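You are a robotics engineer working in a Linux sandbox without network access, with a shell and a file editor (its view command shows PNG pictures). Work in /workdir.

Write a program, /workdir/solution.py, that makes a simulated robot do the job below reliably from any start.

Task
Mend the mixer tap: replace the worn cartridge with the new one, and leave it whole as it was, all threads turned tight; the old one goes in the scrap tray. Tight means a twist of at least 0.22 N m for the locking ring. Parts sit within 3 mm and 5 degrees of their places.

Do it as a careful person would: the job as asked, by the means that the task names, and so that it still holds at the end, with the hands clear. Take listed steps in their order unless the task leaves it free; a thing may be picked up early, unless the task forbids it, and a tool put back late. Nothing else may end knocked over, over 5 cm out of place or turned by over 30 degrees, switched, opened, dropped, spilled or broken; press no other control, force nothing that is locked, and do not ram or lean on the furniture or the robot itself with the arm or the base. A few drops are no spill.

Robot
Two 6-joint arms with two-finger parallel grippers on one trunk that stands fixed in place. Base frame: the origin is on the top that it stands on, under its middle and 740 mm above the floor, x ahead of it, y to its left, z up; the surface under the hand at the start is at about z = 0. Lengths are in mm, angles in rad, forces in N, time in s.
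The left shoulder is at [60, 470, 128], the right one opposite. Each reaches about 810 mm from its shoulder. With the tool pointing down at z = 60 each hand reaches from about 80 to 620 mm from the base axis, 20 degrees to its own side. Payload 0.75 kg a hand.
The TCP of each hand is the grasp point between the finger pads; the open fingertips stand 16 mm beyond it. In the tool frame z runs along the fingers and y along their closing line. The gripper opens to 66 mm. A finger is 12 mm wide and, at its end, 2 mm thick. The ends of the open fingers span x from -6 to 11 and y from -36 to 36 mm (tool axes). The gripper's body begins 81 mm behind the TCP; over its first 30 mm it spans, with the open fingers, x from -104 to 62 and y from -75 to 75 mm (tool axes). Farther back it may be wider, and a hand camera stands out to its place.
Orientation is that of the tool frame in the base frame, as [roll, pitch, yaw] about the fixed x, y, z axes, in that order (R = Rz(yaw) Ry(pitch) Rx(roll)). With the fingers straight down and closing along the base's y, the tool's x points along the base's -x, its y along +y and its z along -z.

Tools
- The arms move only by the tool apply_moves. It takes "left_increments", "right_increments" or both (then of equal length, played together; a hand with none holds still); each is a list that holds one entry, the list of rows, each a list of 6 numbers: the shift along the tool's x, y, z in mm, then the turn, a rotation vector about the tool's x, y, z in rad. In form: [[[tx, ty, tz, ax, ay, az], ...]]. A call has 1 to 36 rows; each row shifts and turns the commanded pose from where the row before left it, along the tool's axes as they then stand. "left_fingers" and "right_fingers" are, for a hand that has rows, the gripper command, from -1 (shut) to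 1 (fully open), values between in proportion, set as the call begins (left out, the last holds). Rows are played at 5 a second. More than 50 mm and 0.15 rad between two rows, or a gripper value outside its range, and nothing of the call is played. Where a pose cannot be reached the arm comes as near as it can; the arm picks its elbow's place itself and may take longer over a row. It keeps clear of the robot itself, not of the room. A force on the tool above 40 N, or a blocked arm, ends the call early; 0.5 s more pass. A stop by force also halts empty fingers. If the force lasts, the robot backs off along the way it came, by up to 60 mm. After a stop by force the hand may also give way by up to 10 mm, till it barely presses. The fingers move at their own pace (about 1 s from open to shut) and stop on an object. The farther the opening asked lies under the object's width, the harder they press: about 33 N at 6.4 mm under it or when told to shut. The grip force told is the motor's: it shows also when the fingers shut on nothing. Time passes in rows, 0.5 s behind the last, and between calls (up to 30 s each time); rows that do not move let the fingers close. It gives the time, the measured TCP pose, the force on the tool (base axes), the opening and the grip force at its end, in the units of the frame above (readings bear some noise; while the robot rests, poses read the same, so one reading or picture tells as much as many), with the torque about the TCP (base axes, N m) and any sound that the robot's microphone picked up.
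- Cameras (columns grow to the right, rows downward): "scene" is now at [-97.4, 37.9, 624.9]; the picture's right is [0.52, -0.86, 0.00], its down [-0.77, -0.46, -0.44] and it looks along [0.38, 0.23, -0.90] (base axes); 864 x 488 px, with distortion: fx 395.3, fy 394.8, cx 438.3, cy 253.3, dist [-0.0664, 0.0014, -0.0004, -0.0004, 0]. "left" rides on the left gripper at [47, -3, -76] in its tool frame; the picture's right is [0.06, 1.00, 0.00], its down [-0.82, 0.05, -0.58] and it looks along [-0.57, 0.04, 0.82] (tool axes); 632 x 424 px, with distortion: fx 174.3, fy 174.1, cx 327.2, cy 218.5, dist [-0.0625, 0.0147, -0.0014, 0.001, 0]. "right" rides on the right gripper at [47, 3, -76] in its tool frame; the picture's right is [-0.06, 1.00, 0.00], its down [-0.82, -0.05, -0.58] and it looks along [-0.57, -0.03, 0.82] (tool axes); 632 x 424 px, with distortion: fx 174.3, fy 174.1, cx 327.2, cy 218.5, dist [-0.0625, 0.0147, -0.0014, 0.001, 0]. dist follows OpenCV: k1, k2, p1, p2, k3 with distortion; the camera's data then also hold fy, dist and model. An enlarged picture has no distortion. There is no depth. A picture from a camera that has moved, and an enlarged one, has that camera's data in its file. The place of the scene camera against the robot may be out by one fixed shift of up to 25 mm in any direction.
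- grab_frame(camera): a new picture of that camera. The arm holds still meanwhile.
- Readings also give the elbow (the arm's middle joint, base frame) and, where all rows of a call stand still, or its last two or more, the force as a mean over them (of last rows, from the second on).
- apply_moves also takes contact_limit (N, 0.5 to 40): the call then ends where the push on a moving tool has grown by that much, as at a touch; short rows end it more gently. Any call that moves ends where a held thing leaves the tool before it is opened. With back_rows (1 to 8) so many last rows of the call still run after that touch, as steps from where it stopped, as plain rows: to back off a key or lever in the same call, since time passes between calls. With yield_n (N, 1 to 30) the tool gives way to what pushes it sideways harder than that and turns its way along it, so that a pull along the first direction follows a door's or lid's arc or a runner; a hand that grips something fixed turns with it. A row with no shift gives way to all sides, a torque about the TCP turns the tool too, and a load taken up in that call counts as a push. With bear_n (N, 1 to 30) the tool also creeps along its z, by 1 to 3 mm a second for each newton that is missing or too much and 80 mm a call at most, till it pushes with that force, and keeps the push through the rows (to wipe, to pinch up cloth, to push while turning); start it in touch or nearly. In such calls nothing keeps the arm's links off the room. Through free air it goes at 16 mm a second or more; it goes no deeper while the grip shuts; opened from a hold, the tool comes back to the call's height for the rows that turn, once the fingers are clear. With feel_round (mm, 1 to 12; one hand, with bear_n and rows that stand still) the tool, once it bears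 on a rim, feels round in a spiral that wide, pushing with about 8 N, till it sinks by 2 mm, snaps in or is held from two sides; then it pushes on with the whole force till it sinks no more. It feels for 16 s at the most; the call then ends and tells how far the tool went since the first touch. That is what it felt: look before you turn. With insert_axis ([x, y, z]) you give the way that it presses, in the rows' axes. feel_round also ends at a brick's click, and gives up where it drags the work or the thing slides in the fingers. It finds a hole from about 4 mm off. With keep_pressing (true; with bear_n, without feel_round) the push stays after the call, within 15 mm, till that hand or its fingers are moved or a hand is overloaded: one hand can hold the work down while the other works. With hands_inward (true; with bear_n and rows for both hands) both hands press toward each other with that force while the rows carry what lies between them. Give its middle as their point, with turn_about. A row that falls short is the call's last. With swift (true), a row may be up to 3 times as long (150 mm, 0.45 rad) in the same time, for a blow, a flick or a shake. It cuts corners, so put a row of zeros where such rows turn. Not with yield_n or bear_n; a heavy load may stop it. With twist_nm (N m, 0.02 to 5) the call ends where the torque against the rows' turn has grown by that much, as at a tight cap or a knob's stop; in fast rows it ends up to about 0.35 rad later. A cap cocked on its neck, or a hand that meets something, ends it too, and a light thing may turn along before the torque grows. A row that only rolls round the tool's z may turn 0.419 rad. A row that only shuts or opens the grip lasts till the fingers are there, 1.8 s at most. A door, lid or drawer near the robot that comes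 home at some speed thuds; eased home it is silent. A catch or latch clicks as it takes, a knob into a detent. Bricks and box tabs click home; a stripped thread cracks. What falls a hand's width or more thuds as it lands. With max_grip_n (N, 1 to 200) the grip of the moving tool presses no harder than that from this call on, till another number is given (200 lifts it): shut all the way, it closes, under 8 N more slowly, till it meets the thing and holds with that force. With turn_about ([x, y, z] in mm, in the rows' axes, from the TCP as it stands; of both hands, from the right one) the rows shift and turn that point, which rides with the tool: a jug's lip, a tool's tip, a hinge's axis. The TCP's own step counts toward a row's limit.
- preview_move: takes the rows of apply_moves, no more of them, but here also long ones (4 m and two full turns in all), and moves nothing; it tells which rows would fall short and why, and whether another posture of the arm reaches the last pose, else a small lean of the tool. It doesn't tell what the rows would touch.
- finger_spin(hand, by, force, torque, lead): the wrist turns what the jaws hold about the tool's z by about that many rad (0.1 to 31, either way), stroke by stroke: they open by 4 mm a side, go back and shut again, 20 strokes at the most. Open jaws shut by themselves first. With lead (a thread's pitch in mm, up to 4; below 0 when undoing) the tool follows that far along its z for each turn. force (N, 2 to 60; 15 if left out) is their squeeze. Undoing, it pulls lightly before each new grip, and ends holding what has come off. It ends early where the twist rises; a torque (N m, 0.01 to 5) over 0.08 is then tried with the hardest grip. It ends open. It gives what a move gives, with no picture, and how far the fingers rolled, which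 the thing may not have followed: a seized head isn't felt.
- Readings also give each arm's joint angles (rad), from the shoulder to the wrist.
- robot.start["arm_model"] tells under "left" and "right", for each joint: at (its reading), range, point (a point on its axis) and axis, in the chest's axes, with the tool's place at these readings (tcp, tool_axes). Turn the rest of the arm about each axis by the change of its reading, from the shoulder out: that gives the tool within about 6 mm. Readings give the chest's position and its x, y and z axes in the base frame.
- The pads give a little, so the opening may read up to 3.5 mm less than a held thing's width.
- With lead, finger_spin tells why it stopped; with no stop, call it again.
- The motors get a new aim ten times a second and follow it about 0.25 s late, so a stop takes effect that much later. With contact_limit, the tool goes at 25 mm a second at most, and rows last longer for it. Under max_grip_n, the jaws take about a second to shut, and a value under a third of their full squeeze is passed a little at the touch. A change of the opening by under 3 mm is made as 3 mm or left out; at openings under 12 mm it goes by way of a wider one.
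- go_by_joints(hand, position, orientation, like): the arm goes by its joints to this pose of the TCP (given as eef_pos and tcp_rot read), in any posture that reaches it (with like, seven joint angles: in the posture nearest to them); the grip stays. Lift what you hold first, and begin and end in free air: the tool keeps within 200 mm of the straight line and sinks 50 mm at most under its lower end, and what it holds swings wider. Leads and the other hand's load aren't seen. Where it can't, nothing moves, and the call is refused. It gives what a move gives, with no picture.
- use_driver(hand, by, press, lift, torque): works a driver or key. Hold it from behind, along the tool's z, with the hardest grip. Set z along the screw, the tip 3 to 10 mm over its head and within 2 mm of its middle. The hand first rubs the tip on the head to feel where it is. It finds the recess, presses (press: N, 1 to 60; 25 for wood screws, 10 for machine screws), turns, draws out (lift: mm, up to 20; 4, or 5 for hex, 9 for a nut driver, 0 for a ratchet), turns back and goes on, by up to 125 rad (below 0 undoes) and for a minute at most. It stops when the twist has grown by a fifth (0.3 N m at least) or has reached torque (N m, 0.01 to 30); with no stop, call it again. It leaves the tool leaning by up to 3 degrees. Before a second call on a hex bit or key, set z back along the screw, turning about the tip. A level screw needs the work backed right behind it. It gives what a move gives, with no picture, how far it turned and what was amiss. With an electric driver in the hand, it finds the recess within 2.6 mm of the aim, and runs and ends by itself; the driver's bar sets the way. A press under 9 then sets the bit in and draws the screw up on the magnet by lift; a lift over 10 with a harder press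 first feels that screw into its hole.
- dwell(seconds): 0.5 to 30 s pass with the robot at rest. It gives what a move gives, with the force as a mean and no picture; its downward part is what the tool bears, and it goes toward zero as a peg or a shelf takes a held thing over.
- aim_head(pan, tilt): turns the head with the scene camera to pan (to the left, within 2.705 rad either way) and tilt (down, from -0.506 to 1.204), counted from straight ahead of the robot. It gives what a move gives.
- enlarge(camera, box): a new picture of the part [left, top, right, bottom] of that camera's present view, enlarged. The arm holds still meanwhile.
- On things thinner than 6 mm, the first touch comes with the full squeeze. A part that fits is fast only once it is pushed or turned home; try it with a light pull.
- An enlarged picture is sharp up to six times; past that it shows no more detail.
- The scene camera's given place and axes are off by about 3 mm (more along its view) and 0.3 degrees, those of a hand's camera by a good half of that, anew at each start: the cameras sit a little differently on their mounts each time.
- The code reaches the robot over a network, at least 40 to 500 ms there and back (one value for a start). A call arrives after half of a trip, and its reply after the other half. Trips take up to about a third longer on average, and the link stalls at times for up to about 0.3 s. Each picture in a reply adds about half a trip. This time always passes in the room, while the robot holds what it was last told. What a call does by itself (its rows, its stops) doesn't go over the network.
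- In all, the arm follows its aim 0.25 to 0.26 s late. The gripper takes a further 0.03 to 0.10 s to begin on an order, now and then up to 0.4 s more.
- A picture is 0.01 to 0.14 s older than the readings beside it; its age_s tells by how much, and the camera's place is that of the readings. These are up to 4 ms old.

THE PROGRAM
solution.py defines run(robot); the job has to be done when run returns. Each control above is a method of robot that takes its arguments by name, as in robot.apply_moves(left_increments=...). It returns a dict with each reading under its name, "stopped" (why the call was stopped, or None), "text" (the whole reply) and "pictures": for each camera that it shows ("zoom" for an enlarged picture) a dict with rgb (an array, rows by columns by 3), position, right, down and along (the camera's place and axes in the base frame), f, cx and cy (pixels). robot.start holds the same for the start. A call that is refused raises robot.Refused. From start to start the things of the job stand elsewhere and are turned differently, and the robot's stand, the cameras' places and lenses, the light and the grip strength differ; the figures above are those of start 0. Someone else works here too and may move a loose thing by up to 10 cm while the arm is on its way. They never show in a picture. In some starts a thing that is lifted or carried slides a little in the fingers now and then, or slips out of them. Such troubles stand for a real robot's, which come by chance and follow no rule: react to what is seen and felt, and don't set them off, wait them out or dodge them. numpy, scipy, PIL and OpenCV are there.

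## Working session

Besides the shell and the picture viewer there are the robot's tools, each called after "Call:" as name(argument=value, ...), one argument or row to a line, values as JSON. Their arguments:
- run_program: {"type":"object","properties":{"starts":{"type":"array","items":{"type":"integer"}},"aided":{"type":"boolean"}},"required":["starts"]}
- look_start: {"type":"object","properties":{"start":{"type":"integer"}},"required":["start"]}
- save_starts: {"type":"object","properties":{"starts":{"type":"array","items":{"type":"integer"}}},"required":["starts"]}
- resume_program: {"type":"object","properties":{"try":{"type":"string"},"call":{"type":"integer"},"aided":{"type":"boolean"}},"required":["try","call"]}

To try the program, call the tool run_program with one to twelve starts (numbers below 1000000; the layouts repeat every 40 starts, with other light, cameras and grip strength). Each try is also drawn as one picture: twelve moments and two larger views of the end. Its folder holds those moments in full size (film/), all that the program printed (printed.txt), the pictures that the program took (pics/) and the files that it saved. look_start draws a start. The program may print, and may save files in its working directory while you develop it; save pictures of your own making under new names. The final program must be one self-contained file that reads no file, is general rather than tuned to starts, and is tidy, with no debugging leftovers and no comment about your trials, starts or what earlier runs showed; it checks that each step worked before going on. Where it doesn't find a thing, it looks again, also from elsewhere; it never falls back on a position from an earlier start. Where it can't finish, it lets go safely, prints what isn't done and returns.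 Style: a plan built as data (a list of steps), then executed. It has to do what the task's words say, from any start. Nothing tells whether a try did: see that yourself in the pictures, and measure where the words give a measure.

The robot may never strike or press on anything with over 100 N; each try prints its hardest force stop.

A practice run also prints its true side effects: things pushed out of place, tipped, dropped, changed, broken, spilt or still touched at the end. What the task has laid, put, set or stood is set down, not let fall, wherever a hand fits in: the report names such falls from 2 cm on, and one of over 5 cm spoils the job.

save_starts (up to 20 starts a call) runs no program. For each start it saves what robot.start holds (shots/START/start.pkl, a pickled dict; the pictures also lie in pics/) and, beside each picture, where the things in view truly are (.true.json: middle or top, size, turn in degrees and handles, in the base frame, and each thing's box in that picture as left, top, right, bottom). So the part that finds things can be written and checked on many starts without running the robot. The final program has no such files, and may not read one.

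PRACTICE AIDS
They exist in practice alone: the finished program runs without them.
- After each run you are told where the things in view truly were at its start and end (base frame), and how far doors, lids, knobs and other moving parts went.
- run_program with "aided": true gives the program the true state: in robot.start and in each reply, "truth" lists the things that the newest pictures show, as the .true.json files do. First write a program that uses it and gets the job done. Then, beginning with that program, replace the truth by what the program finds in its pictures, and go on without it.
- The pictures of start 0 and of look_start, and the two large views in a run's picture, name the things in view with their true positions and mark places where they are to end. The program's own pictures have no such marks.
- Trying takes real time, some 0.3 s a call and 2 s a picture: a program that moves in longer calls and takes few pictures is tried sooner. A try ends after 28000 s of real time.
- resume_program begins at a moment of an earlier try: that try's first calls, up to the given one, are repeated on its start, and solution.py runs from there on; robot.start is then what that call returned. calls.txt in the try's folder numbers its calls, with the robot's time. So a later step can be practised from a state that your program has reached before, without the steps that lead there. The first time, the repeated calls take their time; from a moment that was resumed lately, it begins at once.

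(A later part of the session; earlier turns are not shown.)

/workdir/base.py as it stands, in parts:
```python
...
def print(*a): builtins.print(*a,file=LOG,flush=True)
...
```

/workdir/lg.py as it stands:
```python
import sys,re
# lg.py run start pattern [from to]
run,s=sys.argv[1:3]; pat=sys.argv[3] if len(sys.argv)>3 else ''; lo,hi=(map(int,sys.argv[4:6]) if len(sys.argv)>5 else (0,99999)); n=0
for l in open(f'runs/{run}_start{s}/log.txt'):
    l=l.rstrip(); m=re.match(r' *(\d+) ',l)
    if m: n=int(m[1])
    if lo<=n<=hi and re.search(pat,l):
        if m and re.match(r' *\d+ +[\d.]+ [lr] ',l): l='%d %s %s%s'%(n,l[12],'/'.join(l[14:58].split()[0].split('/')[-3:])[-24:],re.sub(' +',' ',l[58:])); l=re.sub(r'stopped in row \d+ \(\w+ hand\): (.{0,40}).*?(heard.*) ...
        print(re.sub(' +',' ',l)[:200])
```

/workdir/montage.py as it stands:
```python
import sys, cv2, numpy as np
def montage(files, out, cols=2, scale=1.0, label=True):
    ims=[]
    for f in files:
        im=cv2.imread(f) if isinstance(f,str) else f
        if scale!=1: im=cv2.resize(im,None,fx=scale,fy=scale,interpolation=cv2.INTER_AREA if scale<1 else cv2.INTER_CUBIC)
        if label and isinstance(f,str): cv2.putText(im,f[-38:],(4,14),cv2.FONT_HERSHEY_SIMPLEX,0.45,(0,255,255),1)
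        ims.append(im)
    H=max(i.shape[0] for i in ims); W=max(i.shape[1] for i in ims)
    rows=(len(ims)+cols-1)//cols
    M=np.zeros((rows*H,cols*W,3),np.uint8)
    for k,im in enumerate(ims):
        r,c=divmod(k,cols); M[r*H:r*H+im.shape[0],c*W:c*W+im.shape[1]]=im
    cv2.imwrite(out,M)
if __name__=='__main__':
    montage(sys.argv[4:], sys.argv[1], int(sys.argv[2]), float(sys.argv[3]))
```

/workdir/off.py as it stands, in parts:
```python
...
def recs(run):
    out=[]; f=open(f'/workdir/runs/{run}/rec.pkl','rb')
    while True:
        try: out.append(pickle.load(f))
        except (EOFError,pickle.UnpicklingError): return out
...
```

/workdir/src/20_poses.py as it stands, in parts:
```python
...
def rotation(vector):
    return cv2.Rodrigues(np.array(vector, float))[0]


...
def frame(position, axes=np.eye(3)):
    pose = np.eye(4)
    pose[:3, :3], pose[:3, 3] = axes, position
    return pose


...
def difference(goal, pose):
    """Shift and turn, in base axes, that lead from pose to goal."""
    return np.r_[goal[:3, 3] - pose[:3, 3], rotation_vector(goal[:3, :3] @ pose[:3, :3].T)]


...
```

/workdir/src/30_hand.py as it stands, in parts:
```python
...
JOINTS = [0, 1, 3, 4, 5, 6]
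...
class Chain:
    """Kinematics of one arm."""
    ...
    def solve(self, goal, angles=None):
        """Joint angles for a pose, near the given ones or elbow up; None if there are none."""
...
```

```bash
cd /workdir && python3 lg.py 018 6 '' 104 150 | grep -v picture | cut -c1-150; python3 lg.py 018 6 'MATCH' 0 104 | cut -c1-100 | head -8
```

```text
 105 MATCH find_new/spot new cartridge share 0.77 none (0.3 s)
 106 MATCH find_new/spot new cartridge share 0.29 none (0.3 s)
 107 MATCH find_new/spot new cartridge share 0.25 none (0.3 s)
 109 MATCH find_new/search/lookouts/spot new cartridge share 0.78 at [146. 191.7 18.6] off [-8.1 -7.7 18.6] turn [ -0.2 0.1 -46. ] (0.5 s)
110 l search/travel/follow p 338.6 171.6 362.4 tilt 0.9 q6 0.26 F -7.5 9.6 -12.1 tw-0.01 w 66.0
 112 MATCH find_new/search/spot new cartridge share 0.83 none (0.3 s)
 113 MATCH find_new/search/spot new cartridge share 0.17 none (0.3 s)
 114 MATCH find_new/search/spot new cartridge share 0.11 none (0.3 s)
115 l search/travel/follow p 339.0 172.0 362.7 tilt 0.8 q6 0.27 F 3.7 -4.1 5.7 tw 0.09 w 66.0
 117 MATCH find_new/search/spot new cartridge share 0.83 none (0.3 s)
 118 MATCH find_new/search/spot new cartridge share 0.21 none (0.3 s)
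 119 MATCH find_new/search/spot new cartridge share 0.15 none (0.3 s)
121 l search/travel/follow p 360.2 125.6 326.6 tilt 0.6 q6-0.52 F 2.7 -4.8 6.7 tw-0.09 w 66.0
 123 MATCH find_new/search/spot new cartridge share 0.85 at [164.2 192.5 0.5] off [-1.2 0.8 0.5] turn [ 0.1 -0.1 -46.9] (0.3 s)
124 l _off/grip_on_tap/fingers p 360.8 124.9 324.8 tilt 0.7 q6-0.52 F 5.0 -6.3 7.9 tw-0.06 w 66.0
125 l rip_on_tap/travel/follow p 332.1 306.9 404.2 tilt 0.4 q6 0.89 F 7.5 -6.3 5.9 tw 0.10 w 66.0
 126 MATCH pull_off/grip_on_tap/on_tap lever share 0.82 seat [1.6 0. 1.7] turn [-0.1 0.3 -2.9] (0.1 s)
127 l grip_on_tap/settle/nudge p 386.7 54.5 203.7 tilt14.8 q6-0.06 F -8.4 8.4 -2.5 tw-0.07 w 66.0
128 l grip_on_tap/settle/nudge p 384.9 53.7 203.2 tilt15.1 q6-0.07 F -5.1 6.8 -0.8 tw-0.01 w 66.0
129 l grip_on_tap/settle/nudge p 384.8 51.7 187.3 tilt16.0 q6-0.08 F -1.8 1.2 -3.4 tw-0.03 w 66.0
130 l grip_on_tap/settle/nudge p 385.8 253.5 299.6 tilt40.7 q6 0.89 F 12.8-14.6 6.1 tw 0.11 w 66.0
131 l grip_on_tap/settle/nudge p 383.7 255.6 299.1 tilt41.0 q6 0.93 F 13.4-14.4 6.9 tw 0.07 w 66.0
132 l grip_on_tap/settle/nudge p 432.9 209.4 324.7 tilt58.0 q6-0.46 F 8.3-12.0 6.3 tw 0.03 w 66.0
133 l grip_on_tap/settle/nudge p 462.8 199.6 350.6 tilt56.9 q6-0.78 F -6.2 8.5 -3.4 tw 0.02 w 66.0
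134 l grip_on_tap/settle/nudge p 347.7 128.9 273.8 tilt38.1 q6-0.69 F 12.2-22.1 7.6 tw-0.08 w 66.0
135 l grip_on_tap/lower/nudge p 322.1 156.4 252.1 tilt35.8 q6-1.34 F 8.8-16.8 5.5 tw-0.05 w 66.0
136 l grip_on_tap/lower/nudge p 210.9 335.5 509.0 tilt41.7 q6-0.78 F 2.5 0.9 -9.0 tw 0.10 w 66.0
137 l grip_on_tap/lower/nudge p 198.7 364.5 511.4 tilt44.8 q6-0.78 F 1.5 -5.4 10.4 tw 0.11 w 66.0
138 l grip_on_tap/lower/nudge p 193.4 359.3 505.1 tilt43.9 q6-0.71 F 1.8 -5.4 11.8 tw-0.04 w 66.0
139 l grip_on_tap/lower/nudge p 191.1 356.3 504.5 tilt43.9 q6-0.70 F 2.0 -4.4 10.2 tw 0.00 w 66.0
140 l grip_on_tap/lower/nudge p 150.5 -14.5 453.2 tilt40.1 q6-2.43 F -0.9 4.8 -2.0 tw-0.05 w 66.0
141 l grip_on_tap/lower/nudge p 151.1 -14.8 450.6 tilt39.6 q6-2.43 F 1.4 -2.2 0.3 tw 0.04 w 66.0
142 l grip_on_tap/lower/nudge p 110.9 307.7 64.8 tilt69.6 q6-0.69 F 1.2 2.8 -1.8 tw-0.00 w 66.0 STOP the force on the tool passed its limit a 
 142 TROUBLE pull_off/grip_on_tap: the fingers met something at the lever
143 l free_hands/press p 108.0 308.5 67.7 tilt69.2 q6-0.69 F -3.6 -9.0 -6.8 tw 0.07 w 66.0
144 l free_hands/fingers p 107.9 308.8 67.7 tilt69.2 q6-0.69 F -2.9 -9.4 -5.9 tw 0.05 w 66.0
145 l free_hands/move/follow p -4.3 233.2 124.7 tilt68.1 q6-0.76 F 7.7 9.6 0.9 tw-0.05 w 66.0
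146 l _off/grip_on_tap/fingers p -4.6 232.8 124.9 tilt68.1 q6-0.76 F 7.3 9.5 0.5 tw-0.09 w 66.0
148 l rip_on_tap/travel/follow p -3.8 14.7 237.6 tilt 0.8 q6-0.54 F 13.0-24.2 10.2 tw 0.06 w 66.0
 149 MATCH pull_off/grip_on_tap/on_tap lever share 1.00 seat [-0.9 0.2 -0.3] turn [ 0.1 -0.2 0. ] (0.1 s)
150 l grip_on_tap/settle/nudge p -0.1 2.0 223.4 tilt 0.4 q6-0.53 F 6.6-11.3 8.2 tw 0.05 w 66.0
 16 MATCH find_new/spot new cartridge share 0.80 none (0.3 s)
 17 MATCH find_new/spot new cartridge share 0.09 none (0.3 s)
 18 MATCH find_new/spot new cartridge share 0.16 none (0.3 s)
 20 MATCH find_new/search/lookouts/spot new cartridge share 0.78 at [145.7 191.5 19.4] off [-8.4 -7.
 23 MATCH find_new/search/spot new cartridge share 0.81 none (0.3 s)
 24 MATCH find_new/search/spot new cartridge share 0.17 none (0.3 s)
 25 MATCH find_new/search/spot new cartridge share 0.09 none (0.3 s)
 28 MATCH find_new/search/spot new cartridge share 0.81 none (0.3 s)
```

View /workdir/runs/018_start6/film.png

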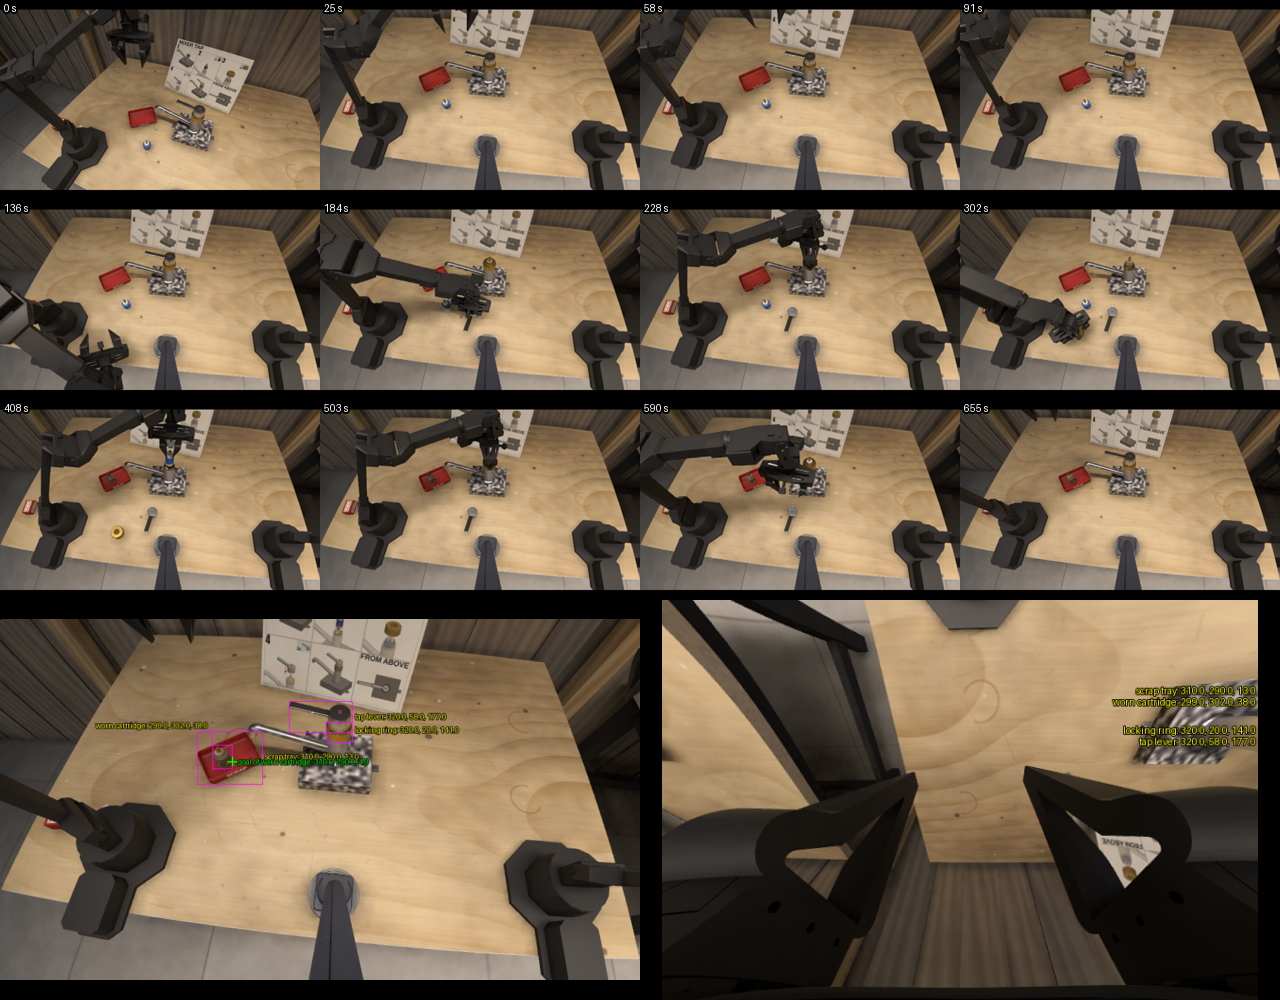

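```bash
cd /workdir && python3 lg.py 018 6 '' 0 40 | grep -v "picture\|MATCH" | cut -c1-250; python3 - <<'E'
from off import *
R=recs('018_start6')
for n in range(8,28):
    name,kw,r,who=R[n]
    if name in('apply_moves','preview_move'):
        print(n,name,len(kw['left_increments'][0]),r.get('left_eef_pos'),r.get('left_joint angles'), [l for l in r['text'].splitlines() if not l.startswith(('left','right','clock','chest','head'))][:4])
E
```

```text
TRAY scene True (array([321.48, 299.05]), 128)
5 l calibrate/travel/follow p 30.2 1.6 265.1 tilt 0.4 q6 0.07 F -6.5 12.2 -6.5 tw-0.00 w 66.0
9 l calibrate/travel/follow p 323.9 59.0 269.1 tilt 4.2 q6 0.11 F 0.8 -2.6 -5.2 tw 0.08 w 66.0
11 l calibrate/travel/follow p 315.6 61.5 277.3 tilt 4.1 q6 0.70 F 9.5-14.9 6.6 tw 0.08 w 66.0
13 l calibrate/travel/follow p 283.9 111.5 328.3 tilt 5.5 q6 1.39 F 9.2-16.0 9.7 tw-0.02 w 66.0
CAL dq [-0.13 -0.1 2.65 -0.26 0.51] mount [-0.46 -1.61 -3.07] [ 0.04 -0. 0.01] lift 3.3 tap [312.88 14.15] 88.9 agree [112. 116. 100. 100. 0.08 0.1 0.13 0.04]
21 l search/travel/follow p 284.6 119.4 334.0 tilt 5.6 q6 1.34 F 13.2-19.5 14.6 tw-0.00 w 66.0
26 l search/travel/follow p 287.9 132.4 340.9 tilt 5.4 q6 1.45 F 11.6-19.3 15.8 tw 0.10 w 66.0
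31 l search/travel/follow p 288.0 132.7 341.4 tilt 5.3 q6 1.45 F 2.9 -5.2 0.5 tw 0.11 w 66.0
36 l search/travel/follow p 284.7 131.5 343.8 tilt 4.9 q6 1.37 F 9.7-14.1 10.4 tw-0.05 w 66.0
9 apply_moves 19 [330.2, 63.1, 263.1] [0.997, 0.738, 0.0, 0.298, -0.035, 2.183, 0.112] []
11 apply_moves 20 [321.7, 65.6, 272.6] [1.012, 0.709, 0.0, 0.321, -0.044, 2.192, 0.698] []
13 apply_moves 18 [290.2, 115.7, 323.6] [1.002, 0.443, 0.0, 0.607, -0.017, 2.194, 1.389] []
21 apply_moves 26 [290.6, 123.9, 329.3] [0.99, 0.419, 0.0, 0.628, -0.016, 2.197, 1.34] []
26 apply_moves 19 [293.8, 137.1, 336.3] [0.965, 0.382, 0.0, 0.661, -0.016, 2.196, 1.447] []
```

```bash
cd /workdir && python3 - <<'E'
from off import *
R=recs('018_start6')
for n in (0,5,8,9,11,13,21):
    name,kw,r,who=R[n]
    print('-----',n,name,who); print(r.get('text','')[:900]); print({k:v for k,v in r.items() if k not in('text','pictures','truth','arm_model') and not k.startswith(('left','right'))})
print(np.array(R[9][1]['left_increments'][0]))
print(R[0][2]['arm_model']['left']['range'])
E
```

```text
----- 0 start 
clock: 0.0
left_eef_pos: [308.8, 283.3, 351.0]
left_tcp_rot: [3.136, -0.007, 3.141]
left_force: [-0.1, 0.3, -0.4]
left_torque: [0.06, 0.0, -0.01]
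left_gripper_width: 66.0
left_gripper_force: 0.0
left_joint angles: [0.644, -0.073, 0.0, 1.236, 0.0, 1.988, 0.642]
left_elbow: [90.1, 446.9, 432.0]
right_eef_pos: [300.6, -470.0, 326.0]
right_tcp_rot: [3.141, -0.007, 3.138]
right_force: [0.7, 0.0, -0.2]
right_torque: [-0.04, 0.06, 0.04]
right_gripper_width: 66.0
right_gripper_force: 0.0
right_joint angles: [0.0, -0.335, 0.0, 1.583, 0.0, 1.901, 0.002]
right_elbow: [18.0, -469.9, 431.0]
chest position: [-0.1, 0.1, 128.0]
chest axes: [[1.0, 0.0, 0.0], [0.0, 1.0, 0.0], [0.0, 0.0, 1.0]]
head pan, tilt: [0.36, 0.848]
{'stopped': None, 'clock': 0.0, 'chest position': [-0.1, 0.1, 128.0], 'chest axes': [[1.0, 0.0, 0.0], [0.0, 1.0, 0.0], [0.0, 0.0, 1.0]], 'head pan, tilt': [0.36, 0.848]}
----- 5 apply_moves calibrate/travel/follow
clock: 6.1
left_eef_pos: [334.0, 48.5, 265.1]
left_tcp_rot: [3.134, 0.0, 2.224]
left_force: [-6.5, 12.2, -6.5]
left_torque: [-0.33, -0.13, 0.0]
left_gripper_width: 66.0
left_gripper_force: 0.0
left_joint angles: [0.997, 0.737, 0.0, 0.293, -0.007, 2.114, 0.073]
left_elbow: [192.9, 264.0, 309.9]
left hand out of reach, approached as far as the arm can: row 9 (row 9: joint 5 at its end (1 is at the shoulder); short by 3.0 mm and 0.0 rad)
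right_eef_pos: [300.5, -470.2, 326.0]
right_tcp_rot: [3.14, -0.009, 3.138]
right_force: [-0.2, 1.5, -1.0]
right_torque: [-0.09, -0.14, -0.05]
right_gripper_width: 66.0
right_gripper_force: 0.0
right_joint angles: [-0.002, -0.335, 0.0, 1.583, 0.002, 1.902, 0.002]
right_elbow: [18.0, -469.9, 431.0]
left joints allow a turn about the tool's z of: [3.142, -2.967]
chest position: [-0.1, 0.1, 128.0]
chest axes: [[1.0, 0.0, 0.0], [0.0, 1.0, 0.0], [0.0, 0.0, 1.0]]

{'stopped': None, 'clock': 6.1, 'chest position': [-0.1, 0.1, 128.0], 'chest axes': [[1.0, 0.0, 0.0], [0.0, 1.0, 0.0], [0.0, 0.0, 1.0]], 'head pan, tilt': [0.099, 1.121]}
----- 8 enlarge calibrate/look
2.63 times; it has an f, cx and cy of its own
{'stopped': None, '2.63 times; it has an f, cx and cy of its own': ''}
----- 9 apply_moves calibrate/travel/follow
clock: 8.7
left_eef_pos: [330.2, 63.1, 263.1]
left_tcp_rot: [3.101, -0.075, 2.278]
left_force: [0.8, -2.6, -5.2]
left_torque: [-0.36, -0.12, -0.08]
left_gripper_width: 66.0
left_gripper_force: 0.0
left_joint angles: [0.997, 0.738, 0.0, 0.298, -0.035, 2.183, 0.112]
left_elbow: [194.0, 263.2, 310.1]
left hand out of reach, approached as far as the arm can: row 1 (row 1: joint 5 at its end (1 is at the shoulder); short by 13.0 mm and 0.052 rad)
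right_eef_pos: [300.5, -470.3, 326.1]
right_tcp_rot: [3.14, -0.009, 3.136]
right_force: [-0.4, 1.2, 0.0]
right_torque: [-0.05, -0.14, -0.05]
right_gripper_width: 66.0
right_gripper_force: 0.1
right_joint angles: [-0.002, -0.335, 0.0, 1.583, 0.002, 1.902, 0.002]
right_elbow: [18.0, -469.9, 431.0]
left joints allow a turn about the tool's z of: [3.142, -2.793]
chest position: [-0.1, 0.1, 128.0]
chest axes: [[1.0, 0.0, 0.0], [0.0, 1.0, 0.0], [0.0, 0.0, 
{'stopped': None, 'clock': 8.7, 'chest position': [-0.1, 0.1, 128.0], 'chest axes': [[1.0, 0.0, 0.0], [0.0, 1.0, 0.0], [0.0, 0.0, 1.0]], 'head pan, tilt': [0.099, 1.121]}
----- 11 apply_moves calibrate/travel/follow
clock: 11.5
left_eef_pos: [321.7, 65.6, 272.6]
left_tcp_rot: [3.061, -0.036, 2.854]
left_force: [9.5, -14.9, 6.6]
left_torque: [0.3, 0.27, -0.06]
left_gripper_width: 66.0
left_gripper_force: 0.0
left_joint angles: [1.012, 0.709, 0.0, 0.321, -0.044, 2.192, 0.698]
left_elbow: [188.0, 266.0, 317.0]
left hand out of reach, approached as far as the arm can: row 5 (row 5: joint 5 at its end (1 is at the shoulder); short by 4.0 mm and 0.14 rad)
right_eef_pos: [300.5, -470.3, 326.0]
right_tcp_rot: [3.14, -0.009, 3.136]
right_force: [-0.7, 1.9, -1.6]
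right_torque: [-0.04, -0.14, -0.05]
right_gripper_width: 66.0
right_gripper_force: 0.0
right_joint angles: [-0.002, -0.333, 0.0, 1.583, 0.002, 1.902, 0.002]
right_elbow: [18.0, -469.9, 431.0]
left joints allow a turn about the tool's z of: [3.665, -2.269]
chest position: [-0.1, 0.1, 128.0]
chest axes: [[1.0, 0.0, 0.0], [0.0, 1.0, 0.0], [0.0, 0.0, 1.0
{'stopped': None, 'clock': 11.5, 'chest position': [-0.1, 0.1, 128.0], 'chest axes': [[1.0, 0.0, 0.0], [0.0, 1.0, 0.0], [0.0, 0.0, 1.0]], 'head pan, tilt': [0.099, 1.121]}
----- 13 apply_moves calibrate/travel/follow
clock: 14.9
left_eef_pos: [290.2, 115.7, 323.6]
left_tcp_rot: [3.039, -0.004, -2.744]
left_force: [9.2, -16.0, 9.7]
left_torque: [-0.27, -0.28, 0.01]
left_gripper_width: 66.0
left_gripper_force: 0.1
left_joint angles: [1.002, 0.443, 0.0, 0.607, -0.017, 2.194, 1.389]
left_elbow: [157.8, 316.1, 373.0]
left hand out of reach, approached as far as the arm can: row 6 (row 6: joint 5 at its end (1 is at the shoulder); short by 7.0 mm and 0.07 rad)
right_eef_pos: [300.4, -470.3, 326.0]
right_tcp_rot: [3.14, -0.009, 3.136]
right_force: [-0.5, -0.4, -0.2]
right_torque: [-0.04, -0.1, -0.04]
right_gripper_width: 66.0
right_gripper_force: 0.0
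right_joint angles: [-0.002, -0.333, 0.0, 1.583, 0.002, 1.902, 0.002]
right_elbow: [18.0, -469.9, 431.0]
left joints allow a turn about the tool's z of: [4.363, -1.571]
chest position: [-0.1, 0.1, 128.0]
chest axes: [[1.0, 0.0, 0.0], [0.0, 1.0, 0.0], [0.0, 0.0,
{'stopped': None, 'clock': 14.9, 'chest position': [-0.1, 0.1, 128.0], 'chest axes': [[1.0, 0.0, 0.0], [0.0, 1.0, 0.0], [0.0, 0.0, 1.0]], 'head pan, tilt': [0.099, 1.121]}
----- 21 apply_moves find_new/search/travel/follow
clock: 23.9
left_eef_pos: [290.6, 123.9, 329.3]
left_tcp_rot: [3.039, -0.01, -2.78]
left_force: [13.2, -19.5, 14.6]
left_torque: [0.12, 0.13, 0.01]
left_gripper_width: 66.0
left_gripper_force: 0.0
left_joint angles: [0.99, 0.419, 0.0, 0.628, -0.016, 2.197, 1.34]
left_elbow: [157.1, 321.9, 378.0]
left hand out of reach, approached as far as the arm can: row 1 (row 1: joint 5 at its end (1 is at the shoulder); short by 20.0 mm and 0.087 rad)
right_eef_pos: [300.4, -470.4, 326.0]
right_tcp_rot: [3.14, -0.011, 3.136]
right_force: [0.0, 0.1, -1.2]
right_torque: [-0.02, -0.07, -0.05]
right_gripper_width: 66.0
right_gripper_force: 0.0
right_joint angles: [-0.003, -0.333, 0.0, 1.583, 0.002, 1.904, 0.002]
right_elbow: [18.0, -469.9, 431.0]
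left joints allow a turn about the tool's z of: [4.363, -1.571]
chest position: [-0.1, 0.1, 128.0]
chest axes: [[1.0, 0.0, 0.0], [0.0, 1.0, 0.0], [0.0, 0.0, 1.
{'stopped': None, 'clock': 23.9, 'chest position': [-0.1, 0.1, 128.0], 'chest axes': [[1.0, 0.0, 0.0], [0.0, 1.0, 0.0], [0.0, 0.0, 1.0]], 'head pan, tilt': [0.099, 1.121]}
[[ 26.78  14.13 -21.29  -0.05   0.08  -0.1 ]
 [ -3.74  -3.25  18.36   0.     0.06   0.13]
 [  5.52  -0.84 -14.08  -0.    -0.03   0.13]
 [  0.12  -1.43   2.08  -0.     0.     0.13]
 [ -0.09  -1.45   2.06  -0.     0.     0.13]
 [ -0.29  -1.44   2.06  -0.     0.     0.13]
 [ -0.49  -1.4    2.05  -0.     0.     0.13]
 [ -0.67  -1.33   2.05  -0.     0.     0.13]
 [ -0.85  -1.23   2.05  -0.     0.     0.13]
 [ -1.    -1.12   2.05  -0.     0.     0.13]
 [ -1.15  -0.97   2.05  -0.     0.     0.13]
 [ -1.27  -0.81   2.05  -0.     0.     0.13]
 [ -1.37  -0.64   2.05  -0.     0.     0.13]
 [ -1.44  -0.45   2.05   0.     0.     0.13]
 [ -1.49  -0.26   2.05   0.     0.     0.13]
 [ -1.52  -0.06   2.06   0.     0.     0.13]
 [ -1.51   0.14   2.06   0.     0.     0.13]
 [ -1.48   0.34   2.07   0.     0.     0.13]
 [  1.8    1.6    7.64   0.01  -0.01  -0.  ]]
[[-3.05433, 3.05433], [-1.81514, 1.22173], [0.0, 0.0], [0.03491, 3.10669], [-3.05433, 3.05433], [-1.8326, 2.19911], [-3.05433, 3.05433]]
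```

```bash
cd /workdir && python3 - <<'E'
from off import *
R=recs('018_start6')
st=R[0][2]; ch=Chain(st['arm_model']['left'],np.array(st['chest position']))
def rd(r):
    roll,pitch,yaw=r['left_tcp_rot']; return frame(r['left_eef_pos'],rotation([0,0,yaw])@rotation([0,pitch,0])@rotation([roll,0,0]))
c=rd(st); q=np.array(st['left_joint angles'])[JOINTS]
for n in range(1,12):
    name,kw,r,who=R[n]
    if name=='apply_moves':
        for row in kw['left_increments'][0]:
            c=c@frame(row[:3],rotation(row[3:])); q1=ch.solve(c,q); q=q if q1 is None else q1; 
            if n<10: print('   ',c[:3,3],None if q1 is None else q1.round(3).tolist())
        print(n,c[:3,3],rd(r)[:3,3],difference(c,rd(r)).round(3).tolist())
import glob
k=0
for run in sorted(glob.glob('runs/018*')):
    for n,(name,kw,r,who) in enumerate(recs(run[5:])):
        if name=='preview_move' and k<2: print(r['text']); k+=1
        if name=='apply_moves' and 'out of reach' in r['text'] and not run.endswith('t6'): print(run,n,who,[l for l in r['text'].splitlines() if 'out of reach' in l])
E
```

```text
    [304.83 286.32 355.66] [0.644, -0.101, 1.249, -0.001, 1.976, 0.643]
    [313.06 251.65 340.89] [0.712, -0.016, 1.205, -0.0, 1.947, 0.569]
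    [315.86 222.09 330.14] [0.77, 0.049, 1.163, -0.0, 1.923, 0.497]
    [318.65 192.56 319.38] [0.821, 0.122, 1.107, -0.0, 1.907, 0.426]
    [321.43 163.05 308.6 ] [0.866, 0.203, 1.034, -0.0, 1.9, 0.354]
    [323.37 134.66 297.8 ] [0.905, 0.293, 0.94, -0.0, 1.91, 0.283]
    [326.16 105.28 286.99] [0.941, 0.397, 0.817, -0.0, 1.93, 0.212]
    [328.93  75.94 276.16] [0.972, 0.523, 0.644, -0.0, 1.976, 0.14]
    [331.6   46.79 265.19] [1.0, 0.752, 0.261, 0.0, 2.129, 0.069]
    [331.68  34.3  268.85] [1.014, 0.686, 0.378, -0.001, 2.002, 0.033]
    [331.76  21.81 272.5 ] [1.026, 0.64, 0.458, 0.0, 1.892, -0.003]
    [334.34  20.12 263.59] [1.023, 0.661, 0.449, 0.0, 1.896, 0.0]
5 [334.34  20.12 263.59] [334.   48.5 265.1] [0.336, -28.384, -1.507, -0.117, -0.071, -0.105]
    [331.05  52.6  281.04] [1.013, 0.623, 0.45, -0.049, 2.014, 0.074]
    [331.97  47.23 262.82] [1.015, 0.737, 0.303, -0.047, 2.11, -0.056]
    [328.05  51.2  276.9 ] [1.018, 0.666, 0.383, -0.047, 2.068, -0.184]
    [326.78  50.77 274.76] [1.021, 0.646, 0.43, -0.047, 2.041, -0.313]
    [325.5   50.31 272.64] [1.024, 0.629, 0.469, -0.047, 2.019, -0.441]
    [324.21  49.84 270.52] [1.027, 0.615, 0.502, -0.047, 2.0, -0.569]
    [322.91  49.36 268.39] [1.029, 0.603, 0.532, -0.047, 1.982, -0.697]
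    [321.6   48.88 266.28] [1.032, 0.593, 0.559, -0.047, 1.966, -0.825]
    [320.29  48.39 264.16] [1.035, 0.583, 0.584, -0.047, 1.951, -0.953]
    [318.98  47.9  262.04] [1.038, 0.574, 0.608, -0.047, 1.936, -1.081]
    [317.66  47.4  259.92] [1.041, 0.566, 0.63, -0.047, 1.922, -1.209]
    [316.34  46.9  257.81] [1.044, 0.558, 0.651, -0.047, 1.909, -1.338]
    [315.02  46.4  255.69] [1.047, 0.551, 0.67, -0.047, 1.896, -1.466]
    [313.7   45.9  253.57] [1.05, 0.544, 0.689, -0.047, 1.884, -1.594]
    [312.37  45.4  251.45] [1.052, 0.538, 0.708, -0.047, 1.872, -1.722]
    [311.05  44.89 249.32] [1.055, 0.532, 0.725, -0.047, 1.86, -1.85]
    [309.72  44.38 247.19] [1.058, 0.527, 0.742, -0.047, 1.849, -1.978]
    [308.4   43.87 245.06] [1.061, 0.522, 0.758, -0.047, 1.838, -2.106]
    [310.56  42.26 237.51] [1.059, 0.542, 0.75, -0.047, 1.842, -2.104]
9 [310.56  42.26 237.51] [330.2  63.1 263.1] [-19.64, -20.84, -25.589, -0.008, 0.081, -2.282]
11 [307.08   3.25 239.61] [321.7  65.6 272.6] [-14.617, -62.346, -32.985, -0.101, -0.059, -0.758]
every row is in reach
every row is in reach
```

```bash
cd /workdir && python3 lg.py 018 8 '' 275 492 | grep -v "picture" | cut -c1-110 | awk 'NR<75 || NR%6==0 || NR>185'
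```

```text
275 l bring_over/settle/nudge p 1.1 -1.4 203.0 tilt 1.0 q6 2.70 F 5.3-27.6 8.8 tw-0.03 w 53.0
276 l bring_over/settle/nudge p 1.0 -0.9 203.0 tilt 1.0 q6 2.70 F 3.1-15.8 2.9 tw 0.01 w 53.0
277 l bring_over/settle/nudge p -0.2 -1.3 201.5 tilt 0.3 q6 2.70 F -5.4 22.8 -9.7 tw 0.01 w 53.0
278 l bring_over/settle/nudge p -0.1 -1.5 200.6 tilt 0.0 q6 2.70 F 0.1 0.3 2.5 tw 0.00 w 53.0
279 l bring_over/settle/nudge p 0.0 -0.4 200.7 tilt 0.2 q6 2.70 F 3.9-17.0 2.2 tw-0.07 w 53.0
280 l bring_over/settle/nudge p 1.6 0.8 199.7 tilt 0.7 q6 2.70 F 5.9-25.2 5.3 tw 0.03 w 53.0
281 l bring_over/settle/nudge p 1.5 0.0 201.2 tilt 0.3 q6 2.70 F 5.7-23.8 5.8 tw 0.02 w 53.0
282 l fit_ring/lower/nudge p 0.5 -0.8 199.4 tilt 0.4 q6 2.70 F 5.4-27.5 8.4 tw-0.09 w 53.0
283 l fit_ring/lower/nudge p 1.0 -0.5 197.3 tilt 0.4 q6 2.70 F 5.1-26.3 5.9 tw-0.02 w 53.0
284 l fit_ring/lower/nudge p 1.1 -0.4 195.8 tilt 0.2 q6 2.70 F -1.9 10.1 -2.1 tw-0.01 w 53.0
285 l fit_ring/lower/nudge p 0.3 -0.3 194.6 tilt 0.5 q6 2.70 F 0.2 0.4 3.3 tw 0.03 w 53.0
286 l fit_ring/lower/nudge p 0.5 -0.2 190.2 tilt 0.2 q6 2.70 F 0.8 -0.2 3.3 tw 0.03 w 53.0
287 l fit_ring/lower/nudge p 0.5 -0.4 189.3 tilt 0.1 q6 2.70 F 3.4-16.6 1.6 tw-0.06 w 53.0
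288 l fit_ring/lower/nudge p 0.6 -0.5 187.3 tilt 0.1 q6 2.70 F 5.1-26.4 6.2 tw-0.03 w 53.0
289 l fit_ring/lower/nudge p 0.3 -0.0 184.5 tilt 0.4 q6 2.70 F 5.0-26.7 5.8 tw-0.02 w 53.0
290 l fit_ring/lower/nudge p 0.9 -0.4 182.4 tilt 0.4 q6 2.70 F 5.6-26.0 7.0 tw-0.03 w 53.0
291 l fit_ring/lower/nudge p 1.3 -0.4 179.9 tilt 0.2 q6 2.70 F 1.3 -5.6 5.3 tw 0.04 w 53.0
292 l fit_ring/lower/nudge p 0.9 -1.0 176.1 tilt 0.3 q6 2.70 F 0.5 -5.9 5.7 tw-0.03 w 53.0
293 l fit_ring/lower/nudge p 1.5 -0.8 174.5 tilt 0.2 q6 2.70 F 5.4-26.6 5.6 tw-0.02 w 53.0
294 l fit_ring/lower/nudge p 0.8 -0.1 175.2 tilt 0.5 q6 2.70 F 5.1-22.7 4.9 tw-0.03 w 53.0
295 l fit_ring/lower/nudge p 0.9 -0.2 171.8 tilt 0.5 q6 2.70 F -0.7 1.8 2.0 tw 0.04 w 53.0
296 l fit_ring/lower/nudge p 0.6 0.4 169.7 tilt 0.2 q6 2.70 F 0.5 -3.2 4.4 tw 0.01 w 53.0
297 l fit_ring/lower/nudge p 0.9 -0.9 165.4 tilt 0.1 q6 2.70 F 5.3-21.8 3.9 tw-0.04 w 53.0
298 l fit_ring/lower/nudge p 1.3 -0.9 163.1 tilt 0.1 q6 2.70 F 5.7-25.1 4.0 tw 0.01 w 53.0
299 l fit_ring/lower/nudge p 0.3 0.1 160.4 tilt 0.4 q6 2.70 F 5.5-24.8 4.3 tw 0.04 w 53.0
300 l fit_ring/lower/nudge p 0.7 0.9 158.0 tilt 0.3 q6 2.70 F 1.2 -4.9 4.6 tw 0.01 w 53.0
301 l fit_ring/lower/nudge p 0.4 0.0 155.2 tilt 0.4 q6 2.70 F -0.6 3.3 2.5 tw-0.06 w 52.7
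302 l fit_ring/lower/nudge p 0.2 -0.1 153.8 tilt 0.3 q6 2.70 F 3.9-15.4 14.6 tw-0.07 w 52.6
303 l fit_ring/tighten/roll p 0.2 -0.1 153.4 tilt 0.3 q6 1.81 F 1.7 -9.2 13.1 tw-0.01 w 52.6
304 l fit_ring/tighten/roll p 0.2 0.3 153.2 tilt 0.3 q6 0.92 F 2.1-12.6 15.9 tw-0.09 w 52.5
305 l fit_ring/tighten/roll p 0.3 0.4 152.9 tilt 0.3 q6 0.03 F 1.7-11.7 14.5 tw-0.06 w 52.5
306 l fit_ring/tighten/roll p 0.2 0.2 152.5 tilt 0.4 q6-0.86 F 2.5 -9.2 12.7 tw-0.07 w 52.5
307 l fit_ring/tighten/roll p 0.2 0.1 152.0 tilt 0.4 q6-1.75 F 2.1-11.2 15.9 tw-0.07 w 52.5
308 l fit_ring/tighten/roll p 0.2 0.1 151.7 tilt 0.5 q6-2.63 F 2.2-13.7 17.8 tw-0.05 w 52.5
309 l hten/take_new_hold/press p 0.2 0.1 151.7 tilt 0.5 q6-2.64 F 0.9 -8.5 2.8 tw 0.06 w 52.5
310 l en/take_new_hold/fingers p 0.3 -0.4 151.7 tilt 0.5 q6-2.63 F 1.1 -6.5 1.6 tw-0.02 w 66.0
311 l ghten/take_new_hold/roll p -0.3 -0.4 151.6 tilt 0.7 q6 2.69 F 1.1 -3.1 -0.8 tw 0.02 w 66.0
312 l ew_hold/close_on/fingers p -0.3 0.1 151.5 tilt 0.7 q6 2.70 F 3.5-17.2 6.5 tw-0.01 w 51.5
313 l fit_ring/tighten/roll p -0.3 0.6 151.1 tilt 0.7 q6 1.81 F 2.5-15.4 17.8 tw-0.06 w 51.5
314 l fit_ring/tighten/roll p 0.1 0.7 150.8 tilt 0.7 q6 0.93 F -0.7 0.4 11.2 tw-0.05 w 51.5
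315 l fit_ring/tighten/roll p 0.5 0.4 150.5 tilt 0.7 q6 0.04 F -0.2 2.1 9.4 tw-0.05 w 51.5
316 l fit_ring/tighten/roll p 0.5 -0.1 150.0 tilt 0.8 q6-0.85 F 2.4-10.5 14.0 tw-0.03 w 51.5
317 l fit_ring/tighten/roll p 0.4 -0.3 149.2 tilt 0.9 q6-1.73 F 1.8 -9.0 13.8 tw-0.06 w 51.5
318 l fit_ring/tighten/roll p -0.0 -0.2 148.9 tilt 1.1 q6-2.61 F -1.1 2.4 7.1 tw-0.05 w 51.5
319 l hten/take_new_hold/press p -0.0 -0.3 148.8 tilt 1.2 q6-2.62 F 2.6-12.1 5.7 tw 0.06 w 51.5
320 l en/take_new_hold/fingers p -0.1 -1.3 148.9 tilt 1.2 q6-2.61 F 2.6-11.3 4.0 tw-0.00 w 66.0
321 l ghten/take_new_hold/roll p -0.2 -0.8 149.4 tilt 1.3 q6 2.69 F 0.6 -1.1 -1.9 tw-0.00 w 66.0
322 l ke_new_hold/settle/nudge p -0.6 -0.2 151.4 tilt 0.5 q6 2.71 F -4.0 21.1 -6.6 tw 0.03 w 66.0
323 l ke_new_hold/settle/nudge p -0.1 0.0 151.0 tilt 0.3 q6 2.70 F -3.9 18.8 -4.8 tw-0.05 w 66.0
324 l ew_hold/close_on/fingers p -0.1 0.2 151.2 tilt 0.2 q6 2.70 F -3.1 15.4 -1.5 tw 0.01 w 51.4
325 l fit_ring/tighten/roll p 0.1 0.4 150.9 tilt 0.2 q6 1.81 F -1.8 8.2 5.0 tw-0.03 w 51.4
326 l fit_ring/tighten/roll p 0.2 0.3 150.6 tilt 0.1 q6 0.92 F 3.0-15.5 18.8 tw-0.07 w 51.4
327 l fit_ring/tighten/roll p -0.0 0.2 150.5 tilt 0.2 q6 0.04 F 3.1-12.6 18.0 tw-0.02 w 51.4
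328 l fit_ring/tighten/roll p -0.0 0.2 150.2 tilt 0.3 q6-0.85 F 1.1-10.1 13.7 tw-0.05 w 51.4
329 l fit_ring/tighten/roll p -0.0 0.2 149.6 tilt 0.3 q6-1.73 F -1.1 5.1 6.7 tw-0.08 w 51.4
330 l fit_ring/tighten/roll p -0.0 0.3 149.3 tilt 0.3 q6-2.62 F 2.3-12.0 16.3 tw-0.07 w 51.4
331 l hten/take_new_hold/press p -0.0 0.3 149.3 tilt 0.3 q6-2.63 F -3.0 11.6 -8.7 tw 0.08 w 51.4
332 l en/take_new_hold/fingers p 0.3 0.3 149.4 tilt 0.2 q6-2.62 F -3.2 12.4 -6.4 tw 0.06 w 66.0
333 l ghten/take_new_hold/roll p 0.3 0.2 149.5 tilt 0.2 q6 2.69 F -1.3 8.3 -5.6 tw 0.00 w 66.0
334 l ew_hold/close_on/fingers p -0.0 0.4 149.5 tilt 0.2 q6 2.70 F -0.4 3.0 0.4 tw 0.08 w 52.2
335 l fit_ring/tighten/roll p 0.2 0.4 149.2 tilt 0.3 q6 1.81 F 3.6-10.9 16.4 tw-0.06 w 52.1
336 l fit_ring/tighten/roll p 0.2 0.4 149.1 tilt 0.3 q6 1.63 F 2.1 -8.2 13.5 tw-0.08 w 52.1
337 l fit_ring/tighten/roll p 0.2 0.3 149.0 tilt 0.4 q6 1.49 F -0.1 -2.4 12.1 tw-0.07 w 52.1
338 l fit_ring/tighten/roll p 0.3 0.3 149.0 tilt 0.5 q6 1.35 F 2.3 -8.6 16.3 tw-0.09 w 52.1
339 l fit_ring/tighten/roll p 0.3 0.3 148.9 tilt 0.5 q6 1.21 F 1.8 -2.4 11.3 tw-0.08 w 52.1
340 l fit_ring/tighten/roll p 0.3 0.3 148.8 tilt 0.5 q6 1.07 F -2.7 11.9 3.0 tw-0.03 w 52.1
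341 l fit_ring/tighten/roll p 0.4 0.3 148.7 tilt 0.4 q6 0.93 F 0.9 -4.9 14.9 tw-0.06 w 52.1
342 l fit_ring/tighten/roll p 0.4 0.3 148.7 tilt 0.4 q6 0.80 F 1.6 -3.7 10.8 tw-0.06 w 52.0
343 l fit_ring/tighten/roll p 0.5 0.3 148.6 tilt 0.4 q6 0.66 F -1.1 0.5 9.0 tw-0.06 w 52.0
344 l fit_ring/tighten/roll p 0.5 0.2 148.5 tilt 0.4 q6 0.52 F -0.1 -4.8 11.1 tw-0.06 w 52.0
345 l fit_ring/tighten/roll p 0.6 0.2 148.5 tilt 0.4 q6 0.38 F 0.7 -2.5 10.7 tw-0.06 w 52.0
346 l fit_ring/tighten/roll p 0.5 0.3 148.6 tilt 0.5 q6 0.25 F 0.7 -4.5 11.2 tw-0.05 w 52.0
347 l fit_ring/tighten/roll p 0.5 0.2 148.5 tilt 0.4 q6 0.11 F 0.2 -2.8 10.6 tw-0.05 w 52.0
348 l fit_ring/tighten/roll p 0.6 0.1 148.5 tilt 0.5 q6-0.02 F 1.0 -2.8 10.1 tw-0.07 w 51.9
352 l fit_ring/tighten/roll p 1.0 0.2 148.1 tilt 0.6 q6-0.16 F 3.5-18.4 19.0 tw-0.35 w 51.6
358 l fit_ring/tighten/roll p 1.3 0.2 147.9 tilt 1.2 q6-0.18 F 3.1-17.6 18.7 tw-0.38 w 51.5
364 l fit_ring/tighten/roll p 1.3 0.2 147.8 tilt 1.6 q6-0.19 F 2.8-17.1 19.5 tw-0.36 w 51.5
370 l fit_ring/tighten/roll p 1.3 0.2 147.7 tilt 1.7 q6-0.21 F 1.7-16.8 20.0 tw-0.39 w 51.5
376 l fit_ring/tighten/roll p 1.3 0.2 147.8 tilt 2.1 q6-0.22 F 1.6-16.6 19.5 tw-0.37 w 51.5
382 l fit_ring/tighten/roll p 1.3 0.1 147.7 tilt 2.4 q6-0.24 F 3.8-17.0 18.6 tw-0.40 w 51.4
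388 l fit_ring/tighten/roll p 1.3 0.1 147.7 tilt 2.6 q6-0.25 F 2.0-16.9 19.1 tw-0.41 w 51.4
394 l fit_ring/tighten/roll p 1.3 0.1 147.7 tilt 2.8 q6-0.26 F 2.8-17.2 20.0 tw-0.37 w 51.4
400 l fit_ring/tighten/roll p 1.3 0.1 147.7 tilt 3.0 q6-0.27 F -0.6 -5.1 13.0 tw-0.42 w 51.4
406 l fit_ring/tighten/roll p 1.4 0.1 147.7 tilt 3.2 q6-0.28 F -1.2 4.6 7.2 tw-0.40 w 51.4
412 l fit_ring/tighten/roll p 1.4 0.1 147.6 tilt 3.4 q6-0.29 F 2.2-16.8 18.3 tw-0.37 w 51.4
418 l fit_ring/tighten/roll p 1.4 0.0 147.6 tilt 3.7 q6-0.30 F 2.4-15.4 18.0 tw-0.38 w 51.4
424 l fit_ring/tighten/roll p 1.1 0.0 147.6 tilt 3.7 q6-0.31 F 0.4 -4.5 12.7 tw-0.44 w 51.4
430 l fit_ring/tighten/roll p 1.1 0.0 147.6 tilt 3.7 q6-0.31 F 0.2 -2.3 12.0 tw-0.41 w 51.4
436 l fit_ring/tighten/roll p 1.0 0.0 147.6 tilt 3.7 q6-0.32 F -4.1 13.5 2.8 tw-0.34 w 51.4
442 l fit_ring/tighten/roll p 1.0 0.0 147.6 tilt 3.7 q6-0.33 F -0.1 -5.0 13.3 tw-0.39 w 51.4
448 l fit_ring/tighten/roll p 1.0 0.0 147.5 tilt 3.6 q6-0.34 F -3.8 14.2 1.8 tw-0.40 w 51.4
454 l fit_ring/tighten/roll p 1.0 0.0 147.5 tilt 3.4 q6-0.34 F -3.1 6.4 5.2 tw-0.42 w 51.4
460 l fit_ring/tighten/roll p 0.8 0.0 147.4 tilt 3.2 q6-0.35 F 0.0 -5.2 12.7 tw-0.37 w 51.4
461 l fit_ring/tighten/roll p 0.8 0.0 147.4 tilt 3.2 q6-0.35 F 0.4 -5.3 12.6 tw-0.38 w 51.4
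462 l fit_ring/tighten/roll p 0.8 0.0 147.4 tilt 3.1 q6-0.36 F -4.0 13.6 2.2 tw-0.36 w 51.4
463 l fit_ring/tighten/roll p 0.8 0.0 147.4 tilt 3.1 q6-0.36 F -2.3 6.0 5.4 tw-0.40 w 51.4
464 l fit_ring/tighten/roll p 0.8 0.0 147.4 tilt 3.1 q6-0.36 F -2.0 5.5 5.3 tw-0.38 w 51.4
465 l fit_ring/tighten/roll p 0.8 0.0 147.4 tilt 3.1 q6-0.36 F -2.5 5.9 4.8 tw-0.38 w 51.4
466 l fit_ring/tighten/roll p 0.8 0.0 147.4 tilt 3.0 q6-0.36 F -3.4 13.2 2.2 tw-0.38 w 51.4
467 l fit_ring/tighten/roll p 0.8 0.0 147.4 tilt 3.0 q6-0.36 F -1.5 6.1 5.7 tw-0.43 w 51.4
 467 TROUBLE fit_ring/tighten: the locking ring does not get tight
468 l free_hands/press p 0.8 -0.1 147.4 tilt 2.9 q6-0.36 F -0.6 4.6 0.2 tw 0.03 w 51.4
469 l free_hands/fingers p 2.0 -0.6 147.5 tilt 2.7 q6-0.36 F -1.3 7.8 -4.7 tw 0.02 w 66.0
470 l free_hands/move/follow p 5.6 -1.0 211.2 tilt 2.7 q6-0.36 F -5.4 22.6 -8.9 tw-0.05 w 66.0
471 l ring/grip_on_tap/fingers p 5.6 -1.0 211.4 tilt 2.7 q6-0.36 F -5.5 21.6 -9.4 tw-0.07 w 66.0
473 l rip_on_tap/travel/follow p -0.7 0.2 178.2 tilt 0.5 q6 2.69 F 5.5-25.5 6.5 tw 0.01 w 66.0
 474 MATCH fit_ring/grip_on_tap/on_tap locking ring share 0.78 seat [ 0.7 -0.1 -0.1] turn [-0.1 0.7 -0.2] (0.2
475 l grip_on_tap/settle/nudge p 0.6 -0.1 176.3 tilt 0.1 q6 2.70 F 4.9-26.8 6.5 tw-0.02 w 66.0
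476 l grip_on_tap/lower/nudge p 0.3 -0.1 172.3 tilt 0.2 q6 2.70 F 2.3 -4.4 5.8 tw 0.00 w 66.0
477 l grip_on_tap/lower/nudge p -0.2 -0.2 168.5 tilt 0.3 q6 2.71 F 0.7 -4.0 6.8 tw 0.02 w 66.0
478 l grip_on_tap/lower/nudge p 0.3 -0.7 164.3 tilt 0.3 q6 2.70 F 0.9 -3.3 5.2 tw-0.03 w 66.0
479 l grip_on_tap/lower/nudge p 0.8 0.5 158.6 tilt 0.3 q6 2.69 F 5.1-25.8 4.5 tw-0.03 w 66.0
480 l grip_on_tap/lower/nudge p -0.7 0.1 155.3 tilt 0.2 q6 2.70 F 5.6-24.0 3.8 tw 0.04 w 66.0
481 l grip_on_tap/lower/nudge p 0.2 -0.1 153.9 tilt 0.4 q6 2.71 F 4.4-20.8 4.8 tw 0.04 w 66.0
482 l grip_on_tap/lower/nudge p 1.0 -0.2 150.5 tilt 0.2 q6 2.70 F 0.0 -5.5 6.3 tw-0.01 w 66.0
483 l grip_on_tap/lower/nudge p -0.2 -0.6 148.3 tilt 0.4 q6 2.69 F -4.8 20.7 -6.6 tw-0.06 w 66.0
484 l grip_on_tap/settle/nudge p -0.3 -0.6 148.4 tilt 0.4 q6 2.70 F -1.4 7.3 -0.1 tw 0.04 w 66.0
485 l grip_on_tap/settle/nudge p 0.2 -0.5 148.4 tilt 0.5 q6 2.70 F -2.8 18.9 -5.6 tw 0.02 w 66.0
486 l _on_tap/close_on/fingers p 0.1 -0.1 148.3 tilt 0.5 q6 2.70 F -1.8 9.8 0.4 tw-0.00 w 51.8
487 l fit_ring/tighten/roll p -0.2 0.0 148.0 tilt 0.6 q6 2.62 F -1.5 -6.8 9.4 tw-0.97 w 52.5
488 l fit_ring/tighten/press p -0.2 0.0 148.0 tilt 0.5 q6 2.62 F -1.0 4.7 -4.5 tw 0.04 w 52.4
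489 l fit_ring/let_go/fingers p -0.2 -0.6 148.1 tilt 0.4 q6 2.62 F -0.6 5.9 -3.6 tw 0.02 w 66.0
490 l let_go/move/follow p -2.1 -1.0 183.3 tilt 0.3 q6 2.62 F -5.2 22.9 -8.6 tw-0.03 w 66.0
 491 MATCH fit_ring/on_tap locking ring share 0.80 seat [ 0.4 -0.1 -0.1] turn [ 0. 0.7 -0. ] (0.2 s)
492 l bring_over/pick/fingers p -2.2 -1.1 183.4 tilt 0.3 q6 2.62 F -4.7 21.7 -8.2 tw-0.05 w 66.0
```

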